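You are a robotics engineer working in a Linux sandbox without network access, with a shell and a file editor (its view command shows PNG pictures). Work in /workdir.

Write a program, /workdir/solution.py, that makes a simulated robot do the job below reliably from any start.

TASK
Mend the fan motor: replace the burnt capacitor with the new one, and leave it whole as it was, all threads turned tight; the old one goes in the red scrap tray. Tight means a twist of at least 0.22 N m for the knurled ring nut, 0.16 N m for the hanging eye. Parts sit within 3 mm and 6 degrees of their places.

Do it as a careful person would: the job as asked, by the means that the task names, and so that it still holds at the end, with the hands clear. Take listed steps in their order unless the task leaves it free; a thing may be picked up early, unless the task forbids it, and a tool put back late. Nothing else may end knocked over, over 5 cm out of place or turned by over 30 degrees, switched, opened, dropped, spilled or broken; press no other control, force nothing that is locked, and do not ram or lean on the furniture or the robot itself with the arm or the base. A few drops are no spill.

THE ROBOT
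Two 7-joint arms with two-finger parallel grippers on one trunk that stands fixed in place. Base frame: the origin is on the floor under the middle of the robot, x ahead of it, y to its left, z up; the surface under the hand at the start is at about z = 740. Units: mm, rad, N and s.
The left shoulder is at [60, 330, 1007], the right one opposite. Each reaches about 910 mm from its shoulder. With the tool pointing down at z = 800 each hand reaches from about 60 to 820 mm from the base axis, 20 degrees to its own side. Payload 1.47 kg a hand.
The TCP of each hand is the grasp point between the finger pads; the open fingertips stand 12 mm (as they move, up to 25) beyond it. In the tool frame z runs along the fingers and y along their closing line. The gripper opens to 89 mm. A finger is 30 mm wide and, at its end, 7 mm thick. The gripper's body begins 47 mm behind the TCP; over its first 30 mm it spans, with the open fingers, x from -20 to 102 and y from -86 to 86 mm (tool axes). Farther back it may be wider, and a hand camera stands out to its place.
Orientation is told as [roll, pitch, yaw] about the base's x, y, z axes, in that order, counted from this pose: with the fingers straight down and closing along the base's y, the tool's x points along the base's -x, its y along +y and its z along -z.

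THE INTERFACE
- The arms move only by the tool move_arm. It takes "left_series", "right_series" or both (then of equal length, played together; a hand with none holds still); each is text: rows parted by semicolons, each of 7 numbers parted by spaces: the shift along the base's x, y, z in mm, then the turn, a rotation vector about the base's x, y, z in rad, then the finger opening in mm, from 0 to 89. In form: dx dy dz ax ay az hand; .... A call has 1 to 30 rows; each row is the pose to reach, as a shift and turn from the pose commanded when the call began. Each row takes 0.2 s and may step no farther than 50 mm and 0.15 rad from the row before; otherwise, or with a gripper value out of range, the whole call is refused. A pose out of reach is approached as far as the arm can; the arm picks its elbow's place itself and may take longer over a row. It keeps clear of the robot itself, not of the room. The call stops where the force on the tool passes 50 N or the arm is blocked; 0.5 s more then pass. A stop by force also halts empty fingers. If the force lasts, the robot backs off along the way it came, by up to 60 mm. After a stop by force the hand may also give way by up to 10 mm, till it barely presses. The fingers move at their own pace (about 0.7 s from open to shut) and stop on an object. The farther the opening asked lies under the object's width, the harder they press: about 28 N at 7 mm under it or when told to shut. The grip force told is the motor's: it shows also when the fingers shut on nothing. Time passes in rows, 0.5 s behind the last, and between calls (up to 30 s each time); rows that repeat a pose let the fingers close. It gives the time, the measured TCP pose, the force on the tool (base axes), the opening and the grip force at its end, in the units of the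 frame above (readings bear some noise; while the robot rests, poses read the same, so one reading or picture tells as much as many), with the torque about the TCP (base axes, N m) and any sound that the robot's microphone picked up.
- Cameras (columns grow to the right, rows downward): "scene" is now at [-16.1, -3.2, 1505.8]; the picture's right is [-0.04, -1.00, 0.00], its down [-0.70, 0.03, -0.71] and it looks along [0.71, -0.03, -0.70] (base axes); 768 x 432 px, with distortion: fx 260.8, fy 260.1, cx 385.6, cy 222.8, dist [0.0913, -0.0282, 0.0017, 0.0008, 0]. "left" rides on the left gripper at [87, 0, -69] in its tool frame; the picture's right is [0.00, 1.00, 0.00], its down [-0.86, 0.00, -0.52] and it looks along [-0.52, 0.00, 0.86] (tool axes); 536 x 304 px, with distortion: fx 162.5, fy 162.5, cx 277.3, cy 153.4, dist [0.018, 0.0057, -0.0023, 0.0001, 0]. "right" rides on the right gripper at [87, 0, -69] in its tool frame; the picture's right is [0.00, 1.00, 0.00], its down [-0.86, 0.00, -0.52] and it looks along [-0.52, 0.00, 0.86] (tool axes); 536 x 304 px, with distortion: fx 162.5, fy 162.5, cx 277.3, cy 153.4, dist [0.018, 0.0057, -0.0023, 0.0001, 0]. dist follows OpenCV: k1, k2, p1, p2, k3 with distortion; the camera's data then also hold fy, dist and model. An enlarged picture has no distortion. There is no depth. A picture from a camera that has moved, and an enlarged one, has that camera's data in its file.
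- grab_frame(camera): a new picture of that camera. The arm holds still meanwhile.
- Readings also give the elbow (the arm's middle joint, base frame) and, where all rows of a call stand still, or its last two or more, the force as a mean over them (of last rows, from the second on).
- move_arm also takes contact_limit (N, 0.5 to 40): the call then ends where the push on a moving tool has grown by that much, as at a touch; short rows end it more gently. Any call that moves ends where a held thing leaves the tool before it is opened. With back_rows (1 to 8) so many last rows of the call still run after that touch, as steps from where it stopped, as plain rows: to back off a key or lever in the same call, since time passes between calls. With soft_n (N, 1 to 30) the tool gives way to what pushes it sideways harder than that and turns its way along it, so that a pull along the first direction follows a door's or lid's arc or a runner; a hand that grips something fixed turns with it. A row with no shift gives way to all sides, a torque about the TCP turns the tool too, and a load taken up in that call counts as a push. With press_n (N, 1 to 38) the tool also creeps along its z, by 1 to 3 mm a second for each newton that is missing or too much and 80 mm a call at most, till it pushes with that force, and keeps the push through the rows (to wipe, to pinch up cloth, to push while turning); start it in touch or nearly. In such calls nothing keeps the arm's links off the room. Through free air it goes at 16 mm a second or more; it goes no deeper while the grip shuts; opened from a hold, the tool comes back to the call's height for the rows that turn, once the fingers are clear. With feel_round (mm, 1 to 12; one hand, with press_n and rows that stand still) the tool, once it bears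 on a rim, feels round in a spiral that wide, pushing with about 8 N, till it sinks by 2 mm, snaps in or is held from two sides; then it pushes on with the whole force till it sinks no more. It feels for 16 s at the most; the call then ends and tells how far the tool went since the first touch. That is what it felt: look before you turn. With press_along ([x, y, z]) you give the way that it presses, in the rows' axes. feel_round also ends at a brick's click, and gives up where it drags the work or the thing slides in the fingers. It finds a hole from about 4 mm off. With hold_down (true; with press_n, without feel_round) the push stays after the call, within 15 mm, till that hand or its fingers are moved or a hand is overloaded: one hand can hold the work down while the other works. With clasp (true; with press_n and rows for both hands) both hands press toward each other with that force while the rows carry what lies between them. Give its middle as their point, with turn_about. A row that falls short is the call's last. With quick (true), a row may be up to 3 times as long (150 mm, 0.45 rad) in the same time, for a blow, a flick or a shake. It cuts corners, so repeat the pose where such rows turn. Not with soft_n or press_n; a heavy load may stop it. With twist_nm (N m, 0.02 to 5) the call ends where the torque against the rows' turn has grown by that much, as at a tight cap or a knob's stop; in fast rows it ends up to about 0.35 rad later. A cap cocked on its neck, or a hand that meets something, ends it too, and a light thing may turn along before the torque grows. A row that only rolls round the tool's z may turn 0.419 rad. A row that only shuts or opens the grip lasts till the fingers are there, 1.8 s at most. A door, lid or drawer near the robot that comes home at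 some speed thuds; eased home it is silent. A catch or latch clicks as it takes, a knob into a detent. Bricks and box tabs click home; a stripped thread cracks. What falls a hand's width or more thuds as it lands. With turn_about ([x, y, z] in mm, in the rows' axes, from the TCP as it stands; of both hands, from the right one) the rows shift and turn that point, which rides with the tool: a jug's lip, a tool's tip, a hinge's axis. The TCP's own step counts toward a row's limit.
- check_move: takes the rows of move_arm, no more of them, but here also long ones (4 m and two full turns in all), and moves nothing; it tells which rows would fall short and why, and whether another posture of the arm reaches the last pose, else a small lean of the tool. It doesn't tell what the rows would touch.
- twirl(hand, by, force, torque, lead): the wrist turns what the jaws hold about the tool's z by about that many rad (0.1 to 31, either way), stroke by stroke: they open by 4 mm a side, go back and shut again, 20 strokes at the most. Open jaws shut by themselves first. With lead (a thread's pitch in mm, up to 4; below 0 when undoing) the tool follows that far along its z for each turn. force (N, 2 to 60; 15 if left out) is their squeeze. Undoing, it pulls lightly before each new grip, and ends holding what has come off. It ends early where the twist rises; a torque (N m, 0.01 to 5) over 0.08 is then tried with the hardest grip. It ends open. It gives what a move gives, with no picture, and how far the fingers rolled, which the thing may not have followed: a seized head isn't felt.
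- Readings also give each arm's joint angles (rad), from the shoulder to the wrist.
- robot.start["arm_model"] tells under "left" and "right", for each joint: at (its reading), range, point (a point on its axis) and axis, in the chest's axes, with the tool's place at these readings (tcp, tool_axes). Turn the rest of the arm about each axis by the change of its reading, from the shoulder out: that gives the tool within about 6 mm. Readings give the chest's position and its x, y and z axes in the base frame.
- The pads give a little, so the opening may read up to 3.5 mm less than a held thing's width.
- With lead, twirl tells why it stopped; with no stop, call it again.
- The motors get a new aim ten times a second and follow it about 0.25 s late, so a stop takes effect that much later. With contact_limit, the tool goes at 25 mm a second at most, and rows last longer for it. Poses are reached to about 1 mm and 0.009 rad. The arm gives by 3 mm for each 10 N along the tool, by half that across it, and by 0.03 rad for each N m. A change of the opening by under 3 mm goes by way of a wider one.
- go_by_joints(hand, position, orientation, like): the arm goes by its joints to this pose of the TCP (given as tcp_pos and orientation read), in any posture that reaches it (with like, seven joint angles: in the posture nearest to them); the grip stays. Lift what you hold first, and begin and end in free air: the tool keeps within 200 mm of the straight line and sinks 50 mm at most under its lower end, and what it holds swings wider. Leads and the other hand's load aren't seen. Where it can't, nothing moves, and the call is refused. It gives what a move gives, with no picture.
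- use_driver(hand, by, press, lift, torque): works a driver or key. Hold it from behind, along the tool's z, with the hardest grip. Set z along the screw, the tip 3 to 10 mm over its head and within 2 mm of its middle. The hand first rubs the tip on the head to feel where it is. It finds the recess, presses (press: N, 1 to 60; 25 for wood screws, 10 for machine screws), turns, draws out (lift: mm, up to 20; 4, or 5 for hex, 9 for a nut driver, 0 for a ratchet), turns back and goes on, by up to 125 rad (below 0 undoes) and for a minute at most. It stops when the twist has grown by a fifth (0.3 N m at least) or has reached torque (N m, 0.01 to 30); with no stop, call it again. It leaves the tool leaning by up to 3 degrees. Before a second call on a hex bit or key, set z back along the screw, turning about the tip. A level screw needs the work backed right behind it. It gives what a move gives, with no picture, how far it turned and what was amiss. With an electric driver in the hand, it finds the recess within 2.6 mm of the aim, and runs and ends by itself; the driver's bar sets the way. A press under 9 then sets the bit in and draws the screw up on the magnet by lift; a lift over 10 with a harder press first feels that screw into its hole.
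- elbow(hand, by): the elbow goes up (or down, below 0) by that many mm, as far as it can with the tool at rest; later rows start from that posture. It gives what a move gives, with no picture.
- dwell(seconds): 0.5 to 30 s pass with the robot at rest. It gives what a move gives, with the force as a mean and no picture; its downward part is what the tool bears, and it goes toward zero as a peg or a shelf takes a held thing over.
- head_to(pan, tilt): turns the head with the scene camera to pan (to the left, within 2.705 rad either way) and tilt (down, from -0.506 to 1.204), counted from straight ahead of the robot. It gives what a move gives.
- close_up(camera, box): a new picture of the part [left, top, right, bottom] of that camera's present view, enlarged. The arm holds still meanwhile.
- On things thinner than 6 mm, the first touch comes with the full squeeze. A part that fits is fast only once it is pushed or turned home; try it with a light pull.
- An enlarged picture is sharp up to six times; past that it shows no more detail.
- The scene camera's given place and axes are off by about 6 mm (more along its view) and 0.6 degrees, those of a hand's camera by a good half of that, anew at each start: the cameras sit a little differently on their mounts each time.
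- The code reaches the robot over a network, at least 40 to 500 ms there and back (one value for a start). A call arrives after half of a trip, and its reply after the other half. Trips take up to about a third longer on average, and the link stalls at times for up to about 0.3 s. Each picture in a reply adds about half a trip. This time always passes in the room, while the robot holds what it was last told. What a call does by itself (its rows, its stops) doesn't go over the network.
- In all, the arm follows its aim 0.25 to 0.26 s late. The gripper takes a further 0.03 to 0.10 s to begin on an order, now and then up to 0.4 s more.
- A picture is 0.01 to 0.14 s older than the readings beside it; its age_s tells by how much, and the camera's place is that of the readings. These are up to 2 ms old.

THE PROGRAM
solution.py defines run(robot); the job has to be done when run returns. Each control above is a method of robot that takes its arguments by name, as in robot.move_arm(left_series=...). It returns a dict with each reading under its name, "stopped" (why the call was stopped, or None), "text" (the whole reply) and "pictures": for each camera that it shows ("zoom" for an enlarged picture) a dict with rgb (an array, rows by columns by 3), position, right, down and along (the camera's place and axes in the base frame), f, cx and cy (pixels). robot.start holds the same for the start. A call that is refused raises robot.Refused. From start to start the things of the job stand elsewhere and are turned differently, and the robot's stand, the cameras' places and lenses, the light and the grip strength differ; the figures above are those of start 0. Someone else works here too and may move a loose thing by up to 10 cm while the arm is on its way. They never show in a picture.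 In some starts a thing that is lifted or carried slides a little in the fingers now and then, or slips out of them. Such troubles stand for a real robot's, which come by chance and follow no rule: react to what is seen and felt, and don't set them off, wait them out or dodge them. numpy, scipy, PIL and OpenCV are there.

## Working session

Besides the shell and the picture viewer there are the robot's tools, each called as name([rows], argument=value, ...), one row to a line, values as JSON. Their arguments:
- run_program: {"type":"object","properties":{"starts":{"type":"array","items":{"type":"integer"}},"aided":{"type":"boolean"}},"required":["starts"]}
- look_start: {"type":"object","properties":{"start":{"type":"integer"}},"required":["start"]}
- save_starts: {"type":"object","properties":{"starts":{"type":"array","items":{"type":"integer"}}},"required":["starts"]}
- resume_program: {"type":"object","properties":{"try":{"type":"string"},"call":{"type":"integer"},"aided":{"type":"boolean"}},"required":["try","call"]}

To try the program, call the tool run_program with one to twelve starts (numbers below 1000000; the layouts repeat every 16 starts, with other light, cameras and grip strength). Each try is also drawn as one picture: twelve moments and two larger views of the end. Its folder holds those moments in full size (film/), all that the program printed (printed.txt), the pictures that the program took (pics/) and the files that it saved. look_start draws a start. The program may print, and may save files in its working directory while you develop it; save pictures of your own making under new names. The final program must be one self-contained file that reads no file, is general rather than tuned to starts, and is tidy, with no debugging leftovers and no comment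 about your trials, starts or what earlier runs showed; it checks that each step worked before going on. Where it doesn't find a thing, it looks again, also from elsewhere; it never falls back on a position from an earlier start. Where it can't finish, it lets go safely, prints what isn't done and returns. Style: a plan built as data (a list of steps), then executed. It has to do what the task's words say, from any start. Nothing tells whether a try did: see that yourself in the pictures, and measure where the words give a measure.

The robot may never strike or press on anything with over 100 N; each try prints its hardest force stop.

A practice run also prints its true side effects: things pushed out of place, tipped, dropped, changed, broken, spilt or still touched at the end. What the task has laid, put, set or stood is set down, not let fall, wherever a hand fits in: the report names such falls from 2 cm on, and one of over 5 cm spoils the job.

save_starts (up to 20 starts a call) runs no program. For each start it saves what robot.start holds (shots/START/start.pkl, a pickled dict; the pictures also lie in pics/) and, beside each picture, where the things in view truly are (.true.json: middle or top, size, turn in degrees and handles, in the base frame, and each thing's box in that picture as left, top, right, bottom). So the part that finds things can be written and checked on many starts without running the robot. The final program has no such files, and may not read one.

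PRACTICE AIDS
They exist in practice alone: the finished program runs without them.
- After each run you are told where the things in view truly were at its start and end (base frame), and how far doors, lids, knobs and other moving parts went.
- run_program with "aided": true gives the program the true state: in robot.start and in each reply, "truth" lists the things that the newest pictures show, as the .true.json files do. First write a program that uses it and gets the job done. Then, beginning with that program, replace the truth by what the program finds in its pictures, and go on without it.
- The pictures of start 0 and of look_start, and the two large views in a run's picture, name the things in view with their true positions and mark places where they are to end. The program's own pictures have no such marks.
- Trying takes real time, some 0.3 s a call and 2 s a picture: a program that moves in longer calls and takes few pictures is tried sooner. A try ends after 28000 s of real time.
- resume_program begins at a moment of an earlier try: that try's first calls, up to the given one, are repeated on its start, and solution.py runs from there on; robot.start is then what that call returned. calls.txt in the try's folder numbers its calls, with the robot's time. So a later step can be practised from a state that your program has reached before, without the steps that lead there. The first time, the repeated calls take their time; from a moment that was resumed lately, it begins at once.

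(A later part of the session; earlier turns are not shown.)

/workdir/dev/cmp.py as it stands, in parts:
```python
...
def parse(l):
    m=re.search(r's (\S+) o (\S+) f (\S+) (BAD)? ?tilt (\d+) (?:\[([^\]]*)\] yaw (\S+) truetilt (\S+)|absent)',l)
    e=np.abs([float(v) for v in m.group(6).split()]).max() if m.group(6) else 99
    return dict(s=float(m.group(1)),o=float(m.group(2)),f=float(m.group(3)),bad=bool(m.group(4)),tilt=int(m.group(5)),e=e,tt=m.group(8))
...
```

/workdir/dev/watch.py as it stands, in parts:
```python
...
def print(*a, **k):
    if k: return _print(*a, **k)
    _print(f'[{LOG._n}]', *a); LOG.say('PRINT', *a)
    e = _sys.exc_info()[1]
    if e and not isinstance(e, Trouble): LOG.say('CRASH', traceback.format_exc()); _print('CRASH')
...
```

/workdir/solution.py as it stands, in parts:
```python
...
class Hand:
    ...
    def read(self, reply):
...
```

run_program(starts=[148,149,150,151,152,153,154,155,156,157,158,159])

```text
start 148: the program ran to its end; ended at 1259 s after 716 calls; force stops 0; side effects: none; picture: runs/068_start148/film.png
truly, at the start (base frame, mm): canopy middle [600.0, 250.0, 840.0], turned -90.0 degrees; new capacitor middle [600.0, 50.0, 754.0], turned 164.0 degrees; knurled ring nut middle [600.0, 250.0, 884.0], turned -90.0 degrees; hanging eye middle [600.0, 250.0, 920.0], turned -90.0 degrees; fan scrap tray top [560.0, -54.0, 744.0], turned -180.0 degrees
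truly, at the end (base frame, mm): canopy middle [601.0, 250.0, 840.0], turned -90.0 degrees; new capacitor middle [569.0, 250.0, 820.0], turned -90.0 degrees; knurled ring nut middle [600.0, 250.0, 884.0], turned -166.0 degrees; hanging eye middle [600.0, 250.0, 920.0], turned 92.0 degrees; burnt capacitor middle [562.0, -52.0, 758.0], turned 0.0 degrees; fan scrap tray top [560.0, -54.0, 744.0], turned -180.0 degrees
Trouble: the hanging eye slipped out of the fingers.
The fan motor is mended.

start 149: the program ran to its end; ended at 1019 s after 601 calls; force stops 0; side effects: none; picture: runs/068_start149/film.png
truly, at the start (base frame, mm): canopy middle [600.0, 200.0, 840.0], turned -90.0 degrees; new capacitor middle [480.0, 43.0, 754.0], turned 42.0 degrees; knurled ring nut middle [600.0, 200.0, 884.0], turned -90.0 degrees; hanging eye middle [600.0, 200.0, 920.0], turned -90.0 degrees; fan scrap tray top [630.0, -160.0, 744.0], turned -90.0 degrees
truly, at the end (base frame, mm): canopy middle [601.0, 200.0, 840.0], turned -90.0 degrees; new capacitor middle [569.0, 200.0, 820.0], turned -90.0 degrees; knurled ring nut middle [600.0, 200.0, 884.0], turned -175.0 degrees; hanging eye middle [600.0, 200.0, 920.0], turned 91.0 degrees; burnt capacitor middle [637.0, -160.0, 758.0], turned -90.0 degrees; fan scrap tray top [630.0, -160.0, 744.0], turned -90.0 degrees
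Trouble: the hanging eye slipped out of the fingers.
Trouble: the clip slipped out of the fingers.
Trouble: the ring nut slipped out of the fingers.
The fan motor is mended.

start 150: the program ran to its end; ended at 944 s after 482 calls; force stops 0; side effects: none; picture: runs/068_start150/film.png
truly, at the start (base frame, mm): canopy middle [650.0, 250.0, 840.0], turned -90.0 degrees; new capacitor middle [451.0, 196.0, 754.0], turned -114.0 degrees; knurled ring nut middle [650.0, 250.0, 884.0], turned -90.0 degrees; hanging eye middle [650.0, 250.0, 920.0], turned -90.0 degrees; fan scrap tray top [654.0, 11.0, 744.0], turned -126.0 degrees
truly, at the end (base frame, mm): canopy middle [650.0, 250.0, 840.0], turned -90.0 degrees; new capacitor middle [619.0, 250.0, 820.0], turned -90.0 degrees; knurled ring nut middle [650.0, 250.0, 884.0], turned -166.0 degrees; hanging eye middle [650.0, 250.0, 920.0], turned 89.0 degrees; burnt capacitor middle [652.0, 13.0, 758.0], turned 53.0 degrees; fan scrap tray top [654.0, 11.0, 744.0], turned -126.0 degrees
The fan motor is mended.

start 151: the program ran to its end; ended at 922 s after 530 calls; force stops 0; side effects: none; picture: runs/068_start151/film.png
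truly, at the start (base frame, mm): canopy middle [600.0, 200.0, 840.0], turned -90.0 degrees; new capacitor middle [390.0, 156.0, 754.0], turned -159.0 degrees; knurled ring nut middle [600.0, 200.0, 884.0], turned -90.0 degrees; hanging eye middle [600.0, 200.0, 920.0], turned -90.0 degrees; fan scrap tray top [630.0, -160.0, 744.0], turned -90.0 degrees
truly, at the end (base frame, mm): canopy middle [600.0, 201.0, 840.0], turned -90.0 degrees; new capacitor middle [569.0, 200.0, 820.0], turned -90.0 degrees; knurled ring nut middle [600.0, 200.0, 884.0], turned -179.0 degrees; hanging eye middle [600.0, 200.0, 920.0], turned 93.0 degrees; burnt capacitor middle [643.0, -157.0, 758.0], turned -92.0 degrees; fan scrap tray top [630.0, -160.0, 744.0], turned -90.0 degrees
The fan motor is mended.

start 152: the program ran to its end; ended at 872 s after 514 calls; force stops 0; side effects: none; picture: runs/068_start152/film.png
truly, at the start (base frame, mm): canopy middle [600.0, 150.0, 840.0], turned -90.0 degrees; new capacitor middle [675.0, -12.0, 754.0], turned -18.0 degrees; knurled ring nut middle [600.0, 150.0, 884.0], turned -90.0 degrees; hanging eye middle [600.0, 150.0, 920.0], turned -90.0 degrees; fan scrap tray top [630.0, -210.0, 744.0], turned -90.0 degrees
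truly, at the end (base frame, mm): canopy middle [601.0, 150.0, 840.0], turned -90.0 degrees; new capacitor middle [569.0, 150.0, 820.0], turned -90.0 degrees; knurled ring nut middle [600.0, 150.0, 884.0], turned 163.0 degrees; hanging eye middle [600.0, 150.0, 920.0], turned 92.0 degrees; burnt capacitor middle [627.0, -204.0, 758.0], turned 180.0 degrees; fan scrap tray top [630.0, -210.0, 744.0], turned -90.0 degrees
The fan motor is mended.

start 153: the program ran to its end; ended at 987 s after 500 calls; force stops 0; side effects: none; picture: runs/068_start153/film.png
truly, at the start (base frame, mm): canopy middle [650.0, 200.0, 840.0], turned -90.0 degrees; new capacitor middle [703.0, -18.0, 754.0], turned -9.0 degrees; knurled ring nut middle [650.0, 200.0, 884.0], turned -90.0 degrees; hanging eye middle [650.0, 200.0, 920.0], turned -90.0 degrees; fan scrap tray top [680.0, -160.0, 744.0], turned -90.0 degrees
truly, at the end (base frame, mm): canopy middle [650.0, 199.0, 840.0], turned -90.0 degrees; new capacitor middle [619.0, 200.0, 820.0], turned -90.0 degrees; knurled ring nut middle [650.0, 200.0, 884.0], turned -150.0 degrees; hanging eye middle [650.0, 200.0, 920.0], turned 93.0 degrees; burnt capacitor middle [687.0, -164.0, 758.0], turned -90.0 degrees; fan scrap tray top [680.0, -160.0, 744.0], turned -90.0 degrees
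The fan motor is mended.

start 154: the program ran to its end; ended at 902 s after 491 calls; force stops 0; side effects: none; picture: runs/068_start154/film.png
truly, at the start (base frame, mm): canopy middle [700.0, 300.0, 840.0], turned -90.0 degrees; new capacitor middle [583.0, 229.0, 754.0], turned -73.0 degrees; knurled ring nut middle [700.0, 300.0, 884.0], turned -90.0 degrees; hanging eye middle [700.0, 300.0, 920.0], turned -90.0 degrees; fan scrap tray top [569.0, 72.0, 744.0], turned 140.0 degrees
truly, at the end (base frame, mm): canopy middle [701.0, 299.0, 840.0], turned -90.0 degrees; new capacitor middle [669.0, 300.0, 820.0], turned -89.0 degrees; knurled ring nut middle [700.0, 300.0, 884.0], turned -165.0 degrees; hanging eye middle [700.0, 300.0, 920.0], turned 88.0 degrees; burnt capacitor middle [571.0, 72.0, 758.0], turned -40.0 degrees; fan scrap tray top [569.0, 72.0, 744.0], turned 140.0 degrees
The fan motor is mended.

start 155: the program ran to its end; ended at 922 s after 516 calls; force stops 0; side effects: none; picture: runs/068_start155/film.png
truly, at the start (base frame, mm): canopy middle [600.0, 250.0, 840.0], turned -90.0 degrees; new capacitor middle [464.0, 359.0, 754.0], turned 61.0 degrees; knurled ring nut middle [600.0, 250.0, 884.0], turned -90.0 degrees; hanging eye middle [600.0, 250.0, 920.0], turned -90.0 degrees; fan scrap tray top [630.0, -110.0, 744.0], turned -90.0 degrees
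truly, at the end (base frame, mm): canopy middle [600.0, 251.0, 840.0], turned -124.0 degrees; new capacitor middle [569.0, 250.0, 820.0], turned -90.0 degrees; knurled ring nut middle [600.0, 250.0, 884.0], turned -179.0 degrees; hanging eye middle [600.0, 250.0, 920.0], turned -88.0 degrees; burnt capacitor middle [625.0, -105.0, 758.0], turned -91.0 degrees; fan scrap tray top [630.0, -110.0, 744.0], turned -90.0 degrees
Trouble: the canopy slipped out of the fingers.
The fan motor is mended.

start 156: the program ran to its end; ended at 862 s after 505 calls; force stops 0; side effects: none; picture: runs/068_start156/film.png
truly, at the start (base frame, mm): canopy middle [700.0, 150.0, 840.0], turned -90.0 degrees; new capacitor middle [720.0, -40.0, 754.0], turned 133.0 degrees; knurled ring nut middle [700.0, 150.0, 884.0], turned -90.0 degrees; hanging eye middle [700.0, 150.0, 920.0], turned -90.0 degrees; fan scrap tray top [730.0, -210.0, 744.0], turned -90.0 degrees
truly, at the end (base frame, mm): canopy middle [701.0, 150.0, 840.0], turned -93.0 degrees; new capacitor middle [669.0, 150.0, 820.0], turned -90.0 degrees; knurled ring nut middle [700.0, 150.0, 884.0], turned 179.0 degrees; hanging eye middle [700.0, 150.0, 920.0], turned 94.0 degrees; burnt capacitor middle [734.0, -208.0, 758.0], turned -90.0 degrees; fan scrap tray top [730.0, -210.0, 744.0], turned -90.0 degrees
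Trouble: the canopy slipped out of the fingers.
The fan motor is mended.

start 157: the program ran to its end; ended at 870 s after 488 calls; force stops 0; side effects: none; picture: runs/068_start157/film.png
truly, at the start (base frame, mm): canopy middle [650.0, 100.0, 840.0], turned -90.0 degrees; new capacitor middle [486.0, -32.0, 754.0], turned -58.0 degrees; knurled ring nut middle [650.0, 100.0, 884.0], turned -90.0 degrees; hanging eye middle [650.0, 100.0, 920.0], turned -90.0 degrees; fan scrap tray top [680.0, -260.0, 744.0], turned -90.0 degrees
truly, at the end (base frame, mm): canopy middle [650.0, 99.0, 840.0], turned -90.0 degrees; new capacitor middle [619.0, 100.0, 820.0], turned -91.0 degrees; knurled ring nut middle [650.0, 100.0, 884.0], turned -165.0 degrees; hanging eye middle [650.0, 100.0, 920.0], turned 91.0 degrees; burnt capacitor middle [682.0, -261.0, 758.0], turned -90.0 degrees; fan scrap tray top [680.0, -260.0, 744.0], turned -90.0 degrees
The fan motor is mended.

start 158: the program ran to its end; ended at 957 s after 527 calls; force stops 0; side effects: none; picture: runs/068_start158/film.png
truly, at the start (base frame, mm): canopy middle [650.0, 200.0, 840.0], turned -90.0 degrees; new capacitor middle [749.0, 51.0, 754.0], turned -28.0 degrees; knurled ring nut middle [650.0, 200.0, 884.0], turned -90.0 degrees; hanging eye middle [650.0, 200.0, 920.0], turned -90.0 degrees; fan scrap tray top [680.0, -160.0, 744.0], turned -90.0 degrees; red scrap tray middle [680.0, -160.0, 755.0], turned -90.0 degrees
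truly, at the end (base frame, mm): canopy middle [650.0, 200.0, 840.0], turned -90.0 degrees; new capacitor middle [619.0, 200.0, 820.0], turned -90.0 degrees; knurled ring nut middle [650.0, 200.0, 884.0], turned -152.0 degrees; hanging eye middle [650.0, 200.0, 920.0], turned 92.0 degrees; burnt capacitor middle [686.0, -163.0, 758.0], turned -88.0 degrees; fan scrap tray top [680.0, -160.0, 744.0], turned -90.0 degrees
The fan motor is mended.

start 159: the program ran to its end; ended at 934 s after 496 calls; force stops 0; side effects: none; picture: runs/068_start159/film.png
truly, at the start (base frame, mm): canopy middle [650.0, 150.0, 840.0], turned -90.0 degrees; new capacitor middle [711.0, -26.0, 754.0], turned -177.0 degrees; knurled ring nut middle [650.0, 150.0, 884.0], turned -90.0 degrees; hanging eye middle [650.0, 150.0, 920.0], turned -90.0 degrees; fan scrap tray top [611.0, -168.0, 744.0], turned -179.0 degrees
truly, at the end (base frame, mm): canopy middle [650.0, 149.0, 840.0], turned -90.0 degrees; new capacitor middle [619.0, 150.0, 820.0], turned -90.0 degrees; knurled ring nut middle [650.0, 150.0, 884.0], turned -166.0 degrees; hanging eye middle [650.0, 150.0, 920.0], turned 93.0 degrees; burnt capacitor middle [601.0, -177.0, 758.0], turned -178.0 degrees; fan scrap tray top [612.0, -168.0, 744.0], turned -179.0 degrees
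The fan motor is mended.
```

run_program(starts=[160,161,162,163,164,165,166,167,168,169,170,171])

```text
start 160: the program ran to its end; ended at 942 s after 527 calls; force stops 0; side effects: none; picture: runs/069_start160/film.png
truly, at the start (base frame, mm): canopy middle [700.0, 150.0, 840.0], turned -90.0 degrees; new capacitor middle [556.0, 76.0, 754.0], turned -96.0 degrees; knurled ring nut middle [700.0, 150.0, 884.0], turned -90.0 degrees; hanging eye middle [700.0, 150.0, 920.0], turned -90.0 degrees; fan scrap tray top [730.0, -210.0, 744.0], turned -90.0 degrees
truly, at the end (base frame, mm): canopy middle [699.0, 150.0, 840.0], turned -55.0 degrees; new capacitor middle [669.0, 150.0, 820.0], turned -90.0 degrees; knurled ring nut middle [700.0, 150.0, 884.0], turned -150.0 degrees; hanging eye middle [700.0, 150.0, 920.0], turned 93.0 degrees; burnt capacitor middle [742.0, -207.0, 758.0], turned -89.0 degrees; fan scrap tray top [730.0, -210.0, 744.0], turned -90.0 degrees
Trouble: the fingers met something at the canopy.
The fan motor is mended.

start 161: the program ran to its end; ended at 894 s after 493 calls; force stops 0; side effects: none; picture: runs/069_start161/film.png
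truly, at the start (base frame, mm): canopy middle [600.0, 150.0, 840.0], turned -90.0 degrees; new capacitor middle [496.0, -126.0, 754.0], turned -133.0 degrees; knurled ring nut middle [600.0, 150.0, 884.0], turned -90.0 degrees; hanging eye middle [600.0, 150.0, 920.0], turned -90.0 degrees; fan scrap tray top [642.0, -92.0, 744.0], turned 92.0 degrees
truly, at the end (base frame, mm): canopy middle [600.0, 150.0, 840.0], turned -90.0 degrees; new capacitor middle [569.0, 150.0, 820.0], turned -90.0 degrees; knurled ring nut middle [600.0, 150.0, 884.0], turned -164.0 degrees; hanging eye middle [600.0, 150.0, 920.0], turned 94.0 degrees; burnt capacitor middle [653.0, -95.0, 758.0], turned -88.0 degrees; fan scrap tray top [642.0, -92.0, 744.0], turned 92.0 degrees
The fan motor is mended.

start 162: the program ran to its end; ended at 902 s after 500 calls; force stops 0; side effects: none; picture: runs/069_start162/film.png
truly, at the start (base frame, mm): canopy middle [600.0, 50.0, 840.0], turned -90.0 degrees; new capacitor middle [685.0, -113.0, 754.0], turned -58.0 degrees; knurled ring nut middle [600.0, 50.0, 884.0], turned -90.0 degrees; hanging eye middle [600.0, 50.0, 920.0], turned -90.0 degrees; fan scrap tray top [501.0, -200.0, 744.0], turned 177.0 degrees
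truly, at the end (base frame, mm): canopy middle [600.0, 49.0, 840.0], turned -91.0 degrees; new capacitor middle [569.0, 50.0, 820.0], turned -90.0 degrees; knurled ring nut middle [600.0, 50.0, 884.0], turned 179.0 degrees; hanging eye middle [600.0, 50.0, 920.0], turned 92.0 degrees; burnt capacitor middle [502.0, -199.0, 758.0], turned -3.0 degrees; fan scrap tray top [501.0, -200.0, 744.0], turned 177.0 degrees
The fan motor is mended.

start 163: the program ran to its end; ended at 972 s after 539 calls; force stops 0; side effects: none; picture: runs/069_start163/film.png
truly, at the start (base frame, mm): canopy middle [700.0, 100.0, 840.0], turned -90.0 degrees; new capacitor middle [590.0, -130.0, 754.0], turned -142.0 degrees; knurled ring nut middle [700.0, 100.0, 884.0], turned -90.0 degrees; hanging eye middle [700.0, 100.0, 920.0], turned -90.0 degrees; fan scrap tray top [730.0, -260.0, 744.0], turned -90.0 degrees
truly, at the end (base frame, mm): canopy middle [701.0, 99.0, 840.0], turned -90.0 degrees; new capacitor middle [669.0, 100.0, 820.0], turned -90.0 degrees; knurled ring nut middle [700.0, 100.0, 884.0], turned 166.0 degrees; hanging eye middle [700.0, 100.0, 920.0], turned 90.0 degrees; burnt capacitor middle [729.0, -264.0, 758.0], turned -90.0 degrees; fan scrap tray top [730.0, -260.0, 744.0], turned -90.0 degrees
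The fan motor is mended.

start 164: the program ran to its end; ended at 863 s after 525 calls; force stops 0; side effects: none; picture: runs/069_start164/film.png
truly, at the start (base frame, mm): canopy middle [600.0, 250.0, 840.0], turned -90.0 degrees; new capacitor middle [600.0, 50.0, 754.0], turned 164.0 degrees; knurled ring nut middle [600.0, 250.0, 884.0], turned -90.0 degrees; hanging eye middle [600.0, 250.0, 920.0], turned -90.0 degrees; fan scrap tray top [560.0, -54.0, 744.0], turned -180.0 degrees
truly, at the end (base frame, mm): canopy middle [600.0, 250.0, 840.0], turned -88.0 degrees; new capacitor middle [569.0, 250.0, 820.0], turned -90.0 degrees; knurled ring nut middle [600.0, 250.0, 884.0], turned 165.0 degrees; hanging eye middle [600.0, 250.0, 920.0], turned 93.0 degrees; burnt capacitor middle [561.0, -51.0, 758.0], turned -1.0 degrees; fan scrap tray top [560.0, -54.0, 744.0], turned -180.0 degrees
Trouble: the fingers missed the canopy.
The fan motor is mended.

start 165: the program ran to its end; ended at 967 s after 510 calls; force stops 0; side effects: none; picture: runs/069_start165/film.png
truly, at the start (base frame, mm): canopy middle [600.0, 200.0, 840.0], turned -90.0 degrees; new capacitor middle [480.0, 44.0, 754.0], turned 42.0 degrees; knurled ring nut middle [600.0, 200.0, 884.0], turned -90.0 degrees; hanging eye middle [600.0, 200.0, 920.0], turned -90.0 degrees; fan scrap tray top [630.0, -160.0, 744.0], turned -90.0 degrees
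truly, at the end (base frame, mm): canopy middle [600.0, 200.0, 840.0], turned -90.0 degrees; new capacitor middle [569.0, 200.0, 820.0], turned -91.0 degrees; knurled ring nut middle [600.0, 200.0, 884.0], turned -168.0 degrees; hanging eye middle [600.0, 200.0, 920.0], turned 91.0 degrees; burnt capacitor middle [637.0, -152.0, 758.0], turned -90.0 degrees; fan scrap tray top [630.0, -160.0, 744.0], turned -90.0 degrees
Trouble: the ring nut slipped out of the fingers.
The fan motor is mended.

start 166: the program ran to its end; ended at 921 s after 495 calls; force stops 0; side effects: none; picture: runs/069_start166/film.png
truly, at the start (base frame, mm): canopy middle [650.0, 250.0, 840.0], turned -90.0 degrees; new capacitor middle [451.0, 196.0, 754.0], turned -114.0 degrees; knurled ring nut middle [650.0, 250.0, 884.0], turned -90.0 degrees; hanging eye middle [650.0, 250.0, 920.0], turned -90.0 degrees; fan scrap tray top [654.0, 11.0, 744.0], turned -126.0 degrees; red scrap tray middle [654.0, 11.0, 755.0], turned -126.0 degrees
truly, at the end (base frame, mm): canopy middle [651.0, 250.0, 840.0], turned -90.0 degrees; new capacitor middle [619.0, 250.0, 820.0], turned -90.0 degrees; knurled ring nut middle [650.0, 250.0, 884.0], turned 164.0 degrees; hanging eye middle [650.0, 250.0, 920.0], turned 91.0 degrees; burnt capacitor middle [656.0, 13.0, 758.0], turned 53.0 degrees; fan scrap tray top [654.0, 11.0, 744.0], turned -126.0 degrees
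The fan motor is mended.

start 167: the program ran to its end; ended at 881 s after 485 calls; force stops 0; side effects: none; picture: runs/069_start167/film.png
truly, at the start (base frame, mm): canopy middle [600.0, 200.0, 840.0], turned -90.0 degrees; new capacitor middle [390.0, 156.0, 754.0], turned -159.0 degrees; knurled ring nut middle [600.0, 200.0, 884.0], turned -90.0 degrees; hanging eye middle [600.0, 200.0, 920.0], turned -90.0 degrees; fan scrap tray top [630.0, -160.0, 744.0], turned -90.0 degrees
truly, at the end (base frame, mm): canopy middle [600.0, 199.0, 840.0], turned -90.0 degrees; new capacitor middle [569.0, 200.0, 820.0], turned -90.0 degrees; knurled ring nut middle [600.0, 200.0, 884.0], turned -149.0 degrees; hanging eye middle [600.0, 200.0, 920.0], turned 95.0 degrees; burnt capacitor middle [628.0, -159.0, 758.0], turned -90.0 degrees; fan scrap tray top [630.0, -160.0, 744.0], turned -90.0 degrees
The fan motor is mended.

start 168: the program ran to its end; ended at 870 s after 497 calls; force stops 0; side effects: none; picture: runs/069_start168/film.png
truly, at the start (base frame, mm): canopy middle [600.0, 150.0, 840.0], turned -90.0 degrees; new capacitor middle [675.0, -12.0, 754.0], turned -18.0 degrees; knurled ring nut middle [600.0, 150.0, 884.0], turned -90.0 degrees; hanging eye middle [600.0, 150.0, 920.0], turned -90.0 degrees; fan scrap tray top [630.0, -210.0, 744.0], turned -90.0 degrees
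truly, at the end (base frame, mm): canopy middle [601.0, 150.0, 840.0], turned -90.0 degrees; new capacitor middle [569.0, 150.0, 820.0], turned -90.0 degrees; knurled ring nut middle [600.0, 150.0, 884.0], turned -166.0 degrees; hanging eye middle [600.0, 150.0, 920.0], turned 93.0 degrees; burnt capacitor middle [641.0, -211.0, 758.0], turned -91.0 degrees; fan scrap tray top [630.0, -210.0, 744.0], turned -90.0 degrees
The fan motor is mended.

start 169: the program ran to its end; ended at 823 s after 506 calls; force stops 0; side effects: none; picture: runs/069_start169/film.png
truly, at the start (base frame, mm): canopy middle [650.0, 200.0, 840.0], turned -90.0 degrees; new capacitor middle [703.0, -18.0, 754.0], turned -9.0 degrees; knurled ring nut middle [650.0, 200.0, 884.0], turned -90.0 degrees; hanging eye middle [650.0, 200.0, 920.0], turned -90.0 degrees; fan scrap tray top [680.0, -160.0, 744.0], turned -90.0 degrees
truly, at the end (base frame, mm): canopy middle [651.0, 200.0, 840.0], turned -90.0 degrees; new capacitor middle [619.0, 200.0, 820.0], turned -90.0 degrees; knurled ring nut middle [650.0, 200.0, 884.0], turned -151.0 degrees; hanging eye middle [650.0, 200.0, 920.0], turned 92.0 degrees; burnt capacitor middle [687.0, -155.0, 758.0], turned -90.0 degrees; fan scrap tray top [680.0, -160.0, 744.0], turned -90.0 degrees
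The fan motor is mended.

start 170: the program ran to its end; ended at 1048 s after 544 calls; force stops 0; side effects: none; picture: runs/069_start170/film.png
truly, at the start (base frame, mm): canopy middle [700.0, 300.0, 840.0], turned -90.0 degrees; new capacitor middle [583.0, 229.0, 754.0], turned -73.0 degrees; knurled ring nut middle [700.0, 300.0, 884.0], turned -90.0 degrees; hanging eye middle [700.0, 300.0, 920.0], turned -90.0 degrees; fan scrap tray top [569.0, 72.0, 744.0], turned 140.0 degrees
truly, at the end (base frame, mm): canopy middle [700.0, 300.0, 840.0], turned -89.0 degrees; new capacitor middle [669.0, 300.0, 820.0], turned -90.0 degrees; knurled ring nut middle [700.0, 300.0, 884.0], turned -144.0 degrees; hanging eye middle [700.0, 300.0, 920.0], turned 94.0 degrees; burnt capacitor middle [570.0, 73.0, 758.0], turned -40.0 degrees; fan scrap tray top [569.0, 72.0, 744.0], turned 140.0 degrees
Trouble: the ring nut slipped out of the fingers.
The fan motor is mended.

start 171: the program ran to its end; ended at 893 s after 507 calls; force stops 0; side effects: none; picture: runs/069_start171/film.png
truly, at the start (base frame, mm): canopy middle [600.0, 250.0, 840.0], turned -90.0 degrees; new capacitor middle [464.0, 359.0, 754.0], turned 61.0 degrees; knurled ring nut middle [600.0, 250.0, 884.0], turned -90.0 degrees; hanging eye middle [600.0, 250.0, 920.0], turned -90.0 degrees; fan scrap tray top [630.0, -110.0, 744.0], turned -90.0 degrees
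truly, at the end (base frame, mm): canopy middle [601.0, 250.0, 840.0], turned -90.0 degrees; new capacitor middle [569.0, 250.0, 820.0], turned -90.0 degrees; knurled ring nut middle [600.0, 250.0, 884.0], turned 178.0 degrees; hanging eye middle [600.0, 250.0, 920.0], turned 92.0 degrees; burnt capacitor middle [641.0, -111.0, 758.0], turned -90.0 degrees; fan scrap tray top [630.0, -110.0, 744.0], turned -90.0 degrees
The fan motor is mended.
```

```bash
cd /workdir && md5sum solution.py && wc -l solution.py && python -c "import ast;ast.parse(open('solution.py').read());print('ok')" && grep -nE "open\(|imwrite|\.save\(|pickle|truth|DEBUG|debug" solution.py; ls runs | tail -30
```

```text
8b6f667a17e63d258697030705ed736d  solution.py
1720 solution.py
ok
067_start143
067_start145
067_start39
067_start41
067_start44
067_start76
068_start148
068_start149
068_start150
068_start151
068_start152
068_start153
068_start154
068_start155
068_start156
068_start157
068_start158
068_start159
069_start160
069_start161
069_start162
069_start163
069_start164
069_start165
069_start166
069_start167
069_start168
069_start169
069_start170
069_start171
```

View /workdir/runs/069_start171/film.png

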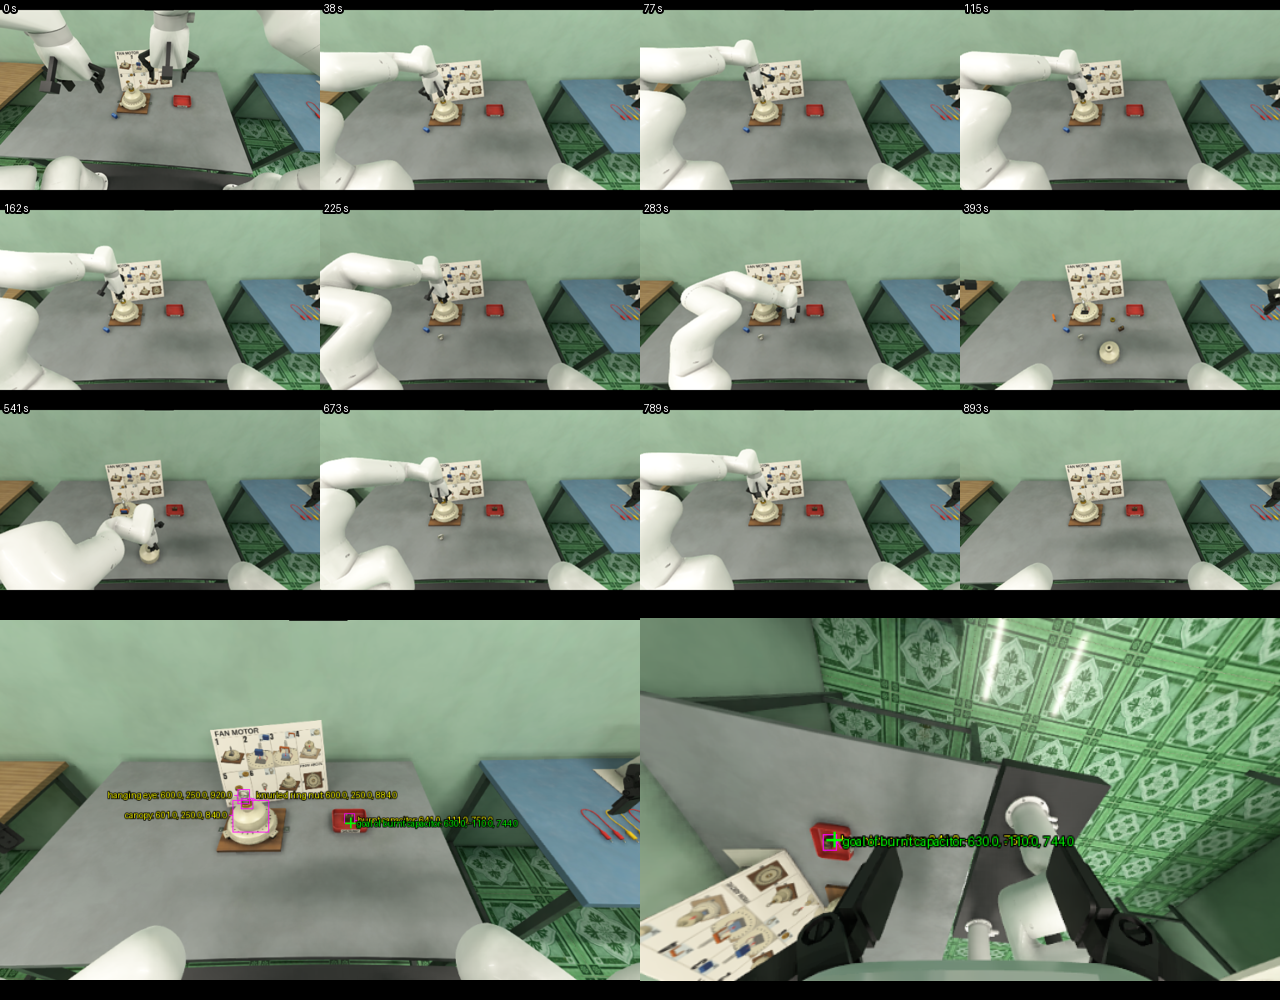

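```bash
cd /workdir && ls runs/069_start171 runs/069_start160 && cat runs/069_start171/printed.txt && echo ------- && cat runs/069_start160/printed.txt && echo ------ && cat runs/068_start155/printed.txt
```

```text
runs/069_start160:
calls.txt
film
film.png
pics
printed.txt
solution.py

runs/069_start171:
calls.txt
film
film.png
pics
printed.txt
solution.py
The fan motor is mended.
-------
Trouble: the fingers met something at the canopy.
The fan motor is mended.
------
Trouble: the canopy slipped out of the fingers.
The fan motor is mended.
```

```bash
cd /workdir && grep -nE "^(def|class) |^    def " solution.py && ls dev | head -80
```

```text
23:class Trouble(Exception):
27:class Dropped(Trouble):
30:    def __init__(self, part, pose):
37:def wrap(angle):
41:def turn(vector):
45:def turn_vector(axes):
49:def turn_between(start, end):
54:def rot_z(angle):
58:def rot_y(angle):
62:def unit(vector):
66:def level_distance(a, b):
71:class Pose:
76:    def __matmul__(self, other):
79:    def inverse(self):
82:    def carry(self, points):
85:    def shifted(self, delta):
88:    def spun(self, angle):
92:    def yaw(self):
96:    def stands(self):
100:def upright(pos, yaw=0.0):
104:def tool_pose(pos, yaw, lean=0.0):
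111:def fingertip(opening):
117:def hand_points(*openings):
129:class Hand:
132:    def __init__(self, robot, side):
142:    def read(self, reply):
153:    def bearing(self, pos):
156:    def roll_for(self, pose):
160:    def swing_to(self, goal):
165:    def stretch_for(self, pose):
171:    def reaches(self, pose):
180:    def drawn_in(self, pose):
184:    def expect(self, goal):
190:    def rest_pose(self):
194:    def outline(self):
199:    def order(self, control, **arguments):
205:    def play(self, rows, **options):
213:    def stay(self, rows=1, **options):
216:    def set_grip(self, opening):
220:    def shift(self, delta, step=40.0, **options):
224:    def roll(self, angle, rise=0.0, step=0.41, rest=0, **options):
229:    def way_to(self, goal, swing):
239:    def go(self, goal, swing=0.0, step=45.0, **options):
251:    def retire(self):
259:    def unwind(self):
271:    def settle(self, goal, within=0.5, tries=3):
280:    def lower(self, depth, force=4.0):
286:    def comes_up(self):
295:def block(x, y, z):
299:def turned(*profile):
305:def ring(radius, wire, height):
313:def twin_patches(x, y, z):
317:def ball(middle, radius):
321:def diameters(height, width):
326:class Part:
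344:    def points(self):
348:    def height(self):
352:    def middle(self):
356:    def radius(self):
360:    def size(self):
364:    def width(self):
367:    def resting(self, axes, place):
371:    def half_turn(self, axis):
375:    def nearest_alike(self, pose, known):
385:    def rests_alike(self, pose, other):
389:    def ways_to_rest(self, place):
438:def ramp(value, low, high):
442:def band(value, low, high, soft):
446:def square(reach):
468:def meet_level(camera, rays, z):
474:class View:
477:    def __init__(self, picture, pose, grey):
482:    def shrunk(self, factor):
487:    def project(self, points):
491:    def rays(self, pixels):
495:    def on_level(self, pixels, z):
499:    def smooth(self):
503:    def slopes(self):
510:    def tint(self, name, scale=1.0):
522:    def sample(self, image, points):
528:def pose_of(picture):
532:class Camera:
535:    def __init__(self, robot, hand=None):
544:    def look(self, points=None):
559:    def learn_grey(self, points, view=None):
570:def find_vents(view, near, level):
592:def calibrate(camera, sightings, foot, doubt):
597:    def vents(x):
604:    def misses(x):
622:class Match:
628:    def beats(self, other, margin):
632:class Evidence:
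636:    def __init__(self, view, part, near):
658:    def template(self, pose):
672:    def window(self, corner, size):
677:    def judge(self, pose):
686:    def markings(self, pose):
695:    def blending(self, pose):
706:    def slide(self, pose, reach):
716:class Matcher:
719:    def __init__(self, views, part, near):
724:    def judge(self, pose, evidence=None):
727:    def convinces(self, match):
731:    def climb(self, pose, moves, evidence):
743:    def fit(self, guesses, reach, moves=ON_TABLE):
752:    def fit_resting(self, places, known):
771:    def read_markings(self, match):
784:def cell_of(points):
789:def relief(pieces):
798:def disc(radius):
802:def widened(chart, margin):
806:def patches(mask, narrowest):
812:def hull(mask):
816:def overlap(terrain, points):
821:class Bench:
824:    def __init__(self):
832:    def cells(self, height=0.0):
835:    def chart(self, view):
855:    def place_motor(self, pose, parts=(EYE, NUT, CANOPY, CLIP, OLD)):
859:    def lose(self, part, pose=None):
863:    def seat(self, part):
866:    def on_seat(self, part):
871:    def in_tray(self, part):
875:    def terrain(self, margin, skip=()):
881:    def airspace(self):
886:    def spots(self, room):
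891:    def supports(self, part, place):
902:    def sightings(self, view, part):
936:def upper_corners(values):
949:class Mover:
952:    def __init__(self, robot):
958:    def rest(self):
965:    def travel(self, hand, goal):
986:    def come_down(self, hand, tool, part):
998:    def touch_top(self, part, reach, force):
1021:class Finder(Mover):
1024:    def __init__(self, robot):
1030:    def overview(self):
1034:    def survey(self):
1050:    def measure_motor(self):
1074:    def viewpoint(self, hand, target, distance, yaw, part=None):
1087:    def look_at(self, part, place, hands, yaw=None):
1102:    def looks_on_motor(self, part, place, yaw):
1106:    def inspect(self, part, place, hand=None, yaw=None):
1123:    def confirm(self, part, hand, yaw=None):
1129:    def see_eye(self):
1139:    def note_eye(self):
1143:    def see_canopy_aslant(self):
1153:    def see_socket(self):
1168:    def look_round(self, place):
1177:    def outlooks(self, place):
1185:    def feel_on_shaft(self, part):
1196:    def search(self, part):
1221:class Grasp:
1229:    def fits(self, pose, terrain):
1234:def plain_grasps(hand, part, pose):
1242:def level_pinches(part, pose):
1250:def pinch_grasp(hand, part, pose, pinch, lean, tipping=0.0, deepest=6, skew=0.0):
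1264:def tipping_grasps(hand, part, pose):
1276:def any_grasps(hands, part, pose):
1288:def is_overturned(part, pose):
1292:def tilt_of(pose):
1298:def collar_grasp(hand, pose):
1305:def rim_grasps(hands, pose):
1313:class Handler(Finder):
1316:    def close_on(self, hand, part, width):
1328:    def let_go(self, hand, pose, opening):
1333:    def pick(self, part, grasp):
1342:    def set_down(self, hand, pose):
1354:    def useful_grasps(self, part, pose, taker):
1362:    def choose_grasp(self, part, taker, hands):
1373:    def spot_for(self, hand, taker, tipping):
1391:    def park(self, hand, taker, tipping=0.0):
1394:    def drag(self, part):
1416:    def fetch(self, part, taker):
1433:    def free_hands(self):
1449:class Job(Handler):
1453:    def way_out(self, part):
1457:    def grip_on_seat(self, part, direction=LOOSEN):
1470:    def let_go_on_seat(self, part, height=0.0):
1474:    def regrip(self, part, height, direction):
1486:    def unscrew(self, part, height):
1498:    def lift_out(self, part):
1506:    def take_off(self, part):
1515:    def put_aside(self, part):
1527:    def tray_place(self, hand, hold, axes):
1540:    def scrap(self):
1567:    def bring_over(self, part):
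1584:    def sink_in(self, part, goal):
1610:    def offer(self, part):
1616:    def push_home(self, part):
1622:    def run_down(self, part):
1641:    def tighten(self, part):
1659:    def mount(self, part):
1699:def carry_out(job, action, *arguments):
1713:def run(robot):
aided.py
all.png
base.py
blend.py
cal.py
cal2.py
cal3.py
canopy.sh
canopy_model.png
casts.py
chart_test.py
check105.png
check134.png
check_canopy.png
clean_v10.py
clean_v6.py
clean_v7.py
clean_v8.py
clean_v9.py
clip_cycles.py
clip_stats.py
cmp.py
cmp_fits.py
digest.py
ds.py
e1.py
e10.py
e11.py
e2.py
e3.py
e4.py
e5.py
e6.py
e7.py
e8.py
e9.py
ed.py
fits.py
flip.py
inject.py
inject_canopy.py
joints.py
log.py
m.png
mont.py
motion_old.py
natural.py
negs.py
pics.py
r_a.py
r_b.py
r_c.py
r_d.py
rec.py
refit.py
resume.py
short.py
src_v1
src_v2
src_v3
src_v4
src_v5
src_v6
src_v7
src_v8
src_v9
t_aslant.py
t_canopy_bias.py
t_chart.py
t_col.py
t_col2.py
t_eye.py
t_fit.py
t_halo.py
t_held.py
t_mc.py
t_plan.py
t_shape.py
t_spot.py
t_top.py
```

```bash
cd /workdir && grep -n -i "canopy" solution.py
```

```text
407:CANOPY = Part("canopy", [turned((59, 0), (56.25, 40), (20, 56)), turned((19.75, 50), (19.75, 76))], "cream", ROUND,
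430:CANOPY_ASLANT = CANOPY.resting(rot_y(math.pi / 4), np.array([33.5, 0, HOUSING_HEIGHT]))  # leaning on the shaft's tip
431:CANOPY_ON_SIDE, RIM = math.radians(135), 5.8  # its tilt when it lies; the opening of fingers shut on its rim
855:    def place_motor(self, pose, parts=(EYE, NUT, CANOPY, CLIP, OLD)):
1143:    def see_canopy_aslant(self):
1144:        """Finds to which side the canopy leans when it is caught on the shaft's tip."""
1146:        for matcher in self.looks_on_motor(CANOPY, motor.carry(CANOPY_ASLANT.carry(CANOPY.middle) * UP), self.left.pose.yaw):
1147:            match = matcher.fit([motor.spun(k * ROUND / 2) @ CANOPY_ASLANT for k in range(48)], 0)
1149:                self.bench.poses[CANOPY] = match.pose
1151:        raise Trouble("the canopy is not to be made out")
1157:        for look in self.looks_on_motor(CANOPY, bench.seat(CANOPY).carry(25 * UP), bench.motor.yaw):
1188:        if part is CANOPY and excess > 20:
1189:            self.see_canopy_aslant()
1202:        if part in (EYE, NUT, CANOPY) and level_distance(place, bench.motor.pos) < 40 + 1.5 * part.radius:
1289:    return part is CANOPY and pose.axes[2, 2] < 0.3
1299:    """The grasp from under its bell by which the canopy, lying on its side, is tipped till it sinks on to its rim."""
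1301:    tool = tool_pose(74 * UP, yaw, -1.5) @ upright((3 - fingertip(CANOPY.width)) * UP)
1302:    return Grasp(hand, tool, CANOPY.width, 70, 0.65 - tilt, 45)
1306:    """The grasps by which the overturned canopy is laid on its side in a better place."""
1310:        yield Grasp(hand, tool, RIM, 36, CANOPY_ON_SIDE - tilt)
1605:        if part is CANOPY and hand.pos[2] < end + 12:  # it may have slid in the fingers; a touch on its top will tell
1620:        return abs(self.touch_top(part, 15, part.push)) < 2.5 and (self.left.snapped or part is CANOPY)
1685:    ("lift off the canopy", Job.put_aside, CANOPY),
1691:    ("put on the canopy", Job.mount, CANOPY),
```

```bash
cd /workdir && sed -n 320,436p solution.py
```

```text
def diameters(height, width):
    return tuple((height, rot_z(angle) @ Y, width) for angle in np.arange(12) * math.pi / 12)


@dataclass(frozen=True, eq=False)
class Part:
    """A loose thing. Its frame: origin in the middle of its foot, z up, y along the fingers' closing line."""
    name: str
    pieces: list         # its shape, as convex clouds of points
    tint: str
    period: float        # the turn about z after which it is the same again
    toppled: tuple = ()  # the turns about x and y (degrees) by which it can lie otherwise than upright
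    pinches: tuple = ()  # where fingers can hold it: height, closing line, width; the first is used on the motor
    grip: float = 0.0    # on the motor: the TCP over its foot,
    opening: float = 0.0  # and the opening of the fingers round it
    seat: tuple = ()     # its foot on the motor: from the shaft, and over the table
    way_out: tuple = ()  # from the seat: toward the shoulder, and up
    push: float = 5.0    # the force that brings it down there
    pitch: float = 0.0   # of its thread,
    thread: float = 0.0  # and how far over the seat that begins
    tight: float = 0.0   # N m

    @cached_property
    def points(self):
        return np.vstack(self.pieces)

    @cached_property
    def height(self):
        return self.points[:, 2].max()

    @cached_property
    def middle(self):
        return self.height / 2 * UP

    @cached_property
    def radius(self):
        return np.linalg.norm(self.points - self.middle, axis=1).max()

    @cached_property
    def size(self):
        return np.prod(np.ptp(self.points, axis=0)) ** (1 / 3)

    @property
    def width(self):
        return self.pinches[0][2]

    def resting(self, axes, place):
        """Its pose with these axes when it rests with its middle over a place."""
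        return Pose(place - [*(axes @ self.middle)[:2], (self.points @ axes[2]).min()], axes)

    def half_turn(self, axis):
        """Half a turn about its middle, as a pose in its own frame."""
        return Pose(self.middle - turn(math.pi * axis) @ self.middle, turn(math.pi * axis))

    def nearest_alike(self, pose, known):
        """Of the poses that look the same as a pose, the one most like a known pose."""
        if not known or self.period != ROUND:
            return pose
        axis = pose.axes[:, 2]
        if self is NUT and axis @ known.axes[:, 2] < 0:
            axis = -axis
        axes = turn(turn_between(known.axes[:, 2], axis)) @ known.axes
        return Pose(pose.carry(self.middle) - axes @ self.middle, axes)

    def rests_alike(self, pose, other):
        """Whether it lies on the same kind of side and as high in two poses."""
        return abs(pose.axes[2] @ other.axes[2]) > 0.9 and abs(pose.carry(self.middle)[2] - other.carry(self.middle)[2]) < 3

    def ways_to_rest(self, place):
        """Poses in which it may rest at a place, in steps of 15 degrees."""
        poses = [self.resting(rot_z(yaw), place) for yaw in np.arange(0, self.period - 0.01, ROUND)]
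        for angles in self.toppled:
            axes = turn(np.radians([*angles, 0]))
            poses += [self.resting(rot_z(yaw) @ axes, place) for yaw in np.arange(24) * ROUND]
        return poses


CAPACITOR = dict(pieces=[block((-9, 9), (-19, 19), (0, 28))],
                 toppled=((0, 90), (90, 0)), pinches=((16, Y, 38), (16, X, 18), (14, UP, 28)),
                 grip=35, opening=54, seat=(-31, 66), way_out=((0, 24),), push=18.0)
EYE = Part("hanging eye", [turned((11, 0), (11, 16)), *ring(15, 4, 32)], "steel", math.pi,
           toppled=((102, 0),), pinches=((32, Y, 8), (32, X, 38), (25.5, UP, 51), (8, X, 22)),
           grip=46, opening=55, seat=(0, 154), way_out=((0, 26),), pitch=1.25, thread=4.5, tight=0.16)
NUT = Part("ring nut", [turned((18, 0), (18, 12))], "brass", ROUND,
           toppled=((0, 90),), pinches=diameters(6, 36) + ((6, UP, 12),),
           grip=25.7, opening=52, seat=(0, 138), way_out=((0, 42),), pitch=1.5, thread=9.0, tight=0.22)
CANOPY = Part("canopy", [turned((59, 0), (56.25, 40), (20, 56)), turned((19.75, 50), (19.75, 76))], "cream", ROUND,
              toppled=((0, 135), (0, 180)), pinches=diameters(70, 39.5),
              grip=83, opening=58, seat=(0, 62), way_out=((0, 50), (30, 88), (32, 120)))
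CLIP = Part("clip", [block((-6, 6), (-26, 26), (29, 32)), block((-6, 6), (-26, -23.3), (0, 32)),
                     block((-6, 6), (23.3, 26), (0, 32))], "orange", math.pi,
            toppled=((0, 90), (0, 180), (90, 0)), pinches=((20, Y, 52), (30, X, 12)),
            grip=36, opening=66, seat=(-31, 66), way_out=((0, 42),), push=18.0)
OLD = Part("burnt capacitor", tint="burnt", period=math.pi, **CAPACITOR)
NEW = Part("new capacitor", tint="blue", period=2 * math.pi, **CAPACITOR)
TRAY = Part("scrap tray", [block((-47, 47), (-62, 62), (0, 4)),
                           *(block((45 * side, 50 * side), (-60, 60), (2, 30)) for side in (-1, 1)),
                           *(block((-45, 45), (60 * side, 65 * side), (2, 30)) for side in (-1, 1))], "red", math.pi)

# The new capacitor has two lines of print on top and two contacts underneath. For each of these faces: the way it
# looks, its height, and its patches that are marked (1) or blank (-1), as ranges of x and of y to either side.
MARKINGS = [(1, 28, [(1, (0, 6), (0, 6)), (1, (2, 6), (12, 15.5)), (-1, (-6, -2), (12, 15.5))]),
            (-1, 0, [(1, (-1.5, 1.5), (8.5, 11.5)), (-1, (-6, 6), (0, 5)), (-1, (4.5, 7), (7, 15)), (-1, (-7, -4.5), (7, 15))])]

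BOARD_HEIGHT, HOUSING_HEIGHT, TRAY_FLOOR = 13.0, 62.0, 4.0
BOARD = [block((-100, 100), (-110, 110), (0, BOARD_HEIGHT)), block((-12, 12), (-128, 128), (0, 8))]
HOUSING = [turned((91, 0), (91, HOUSING_HEIGHT)),
           *(block((80, 110), (-17, 17), (0, 34)) @ rot_z(k * 2 * math.pi / 3) for k in range(3))]
FITTINGS = [turned((9, 0), (9, 168)), block((-44, -18), (-23, 23), (0, 74))]  # the shaft and the socket
CANOPY_ASLANT = CANOPY.resting(rot_y(math.pi / 4), np.array([33.5, 0, HOUSING_HEIGHT]))  # leaning on the shaft's tip
CANOPY_ON_SIDE, RIM = math.radians(135), 5.8  # its tilt when it lies; the opening of fingers shut on its rim
VENT_COUNT, VENT_RADIUS = 24, 67.5
LEAFLET_SLOPE, LEAFLET_HEIGHT = 2.8, 270.0


# ---------------------------------------------------------------- seeing
```

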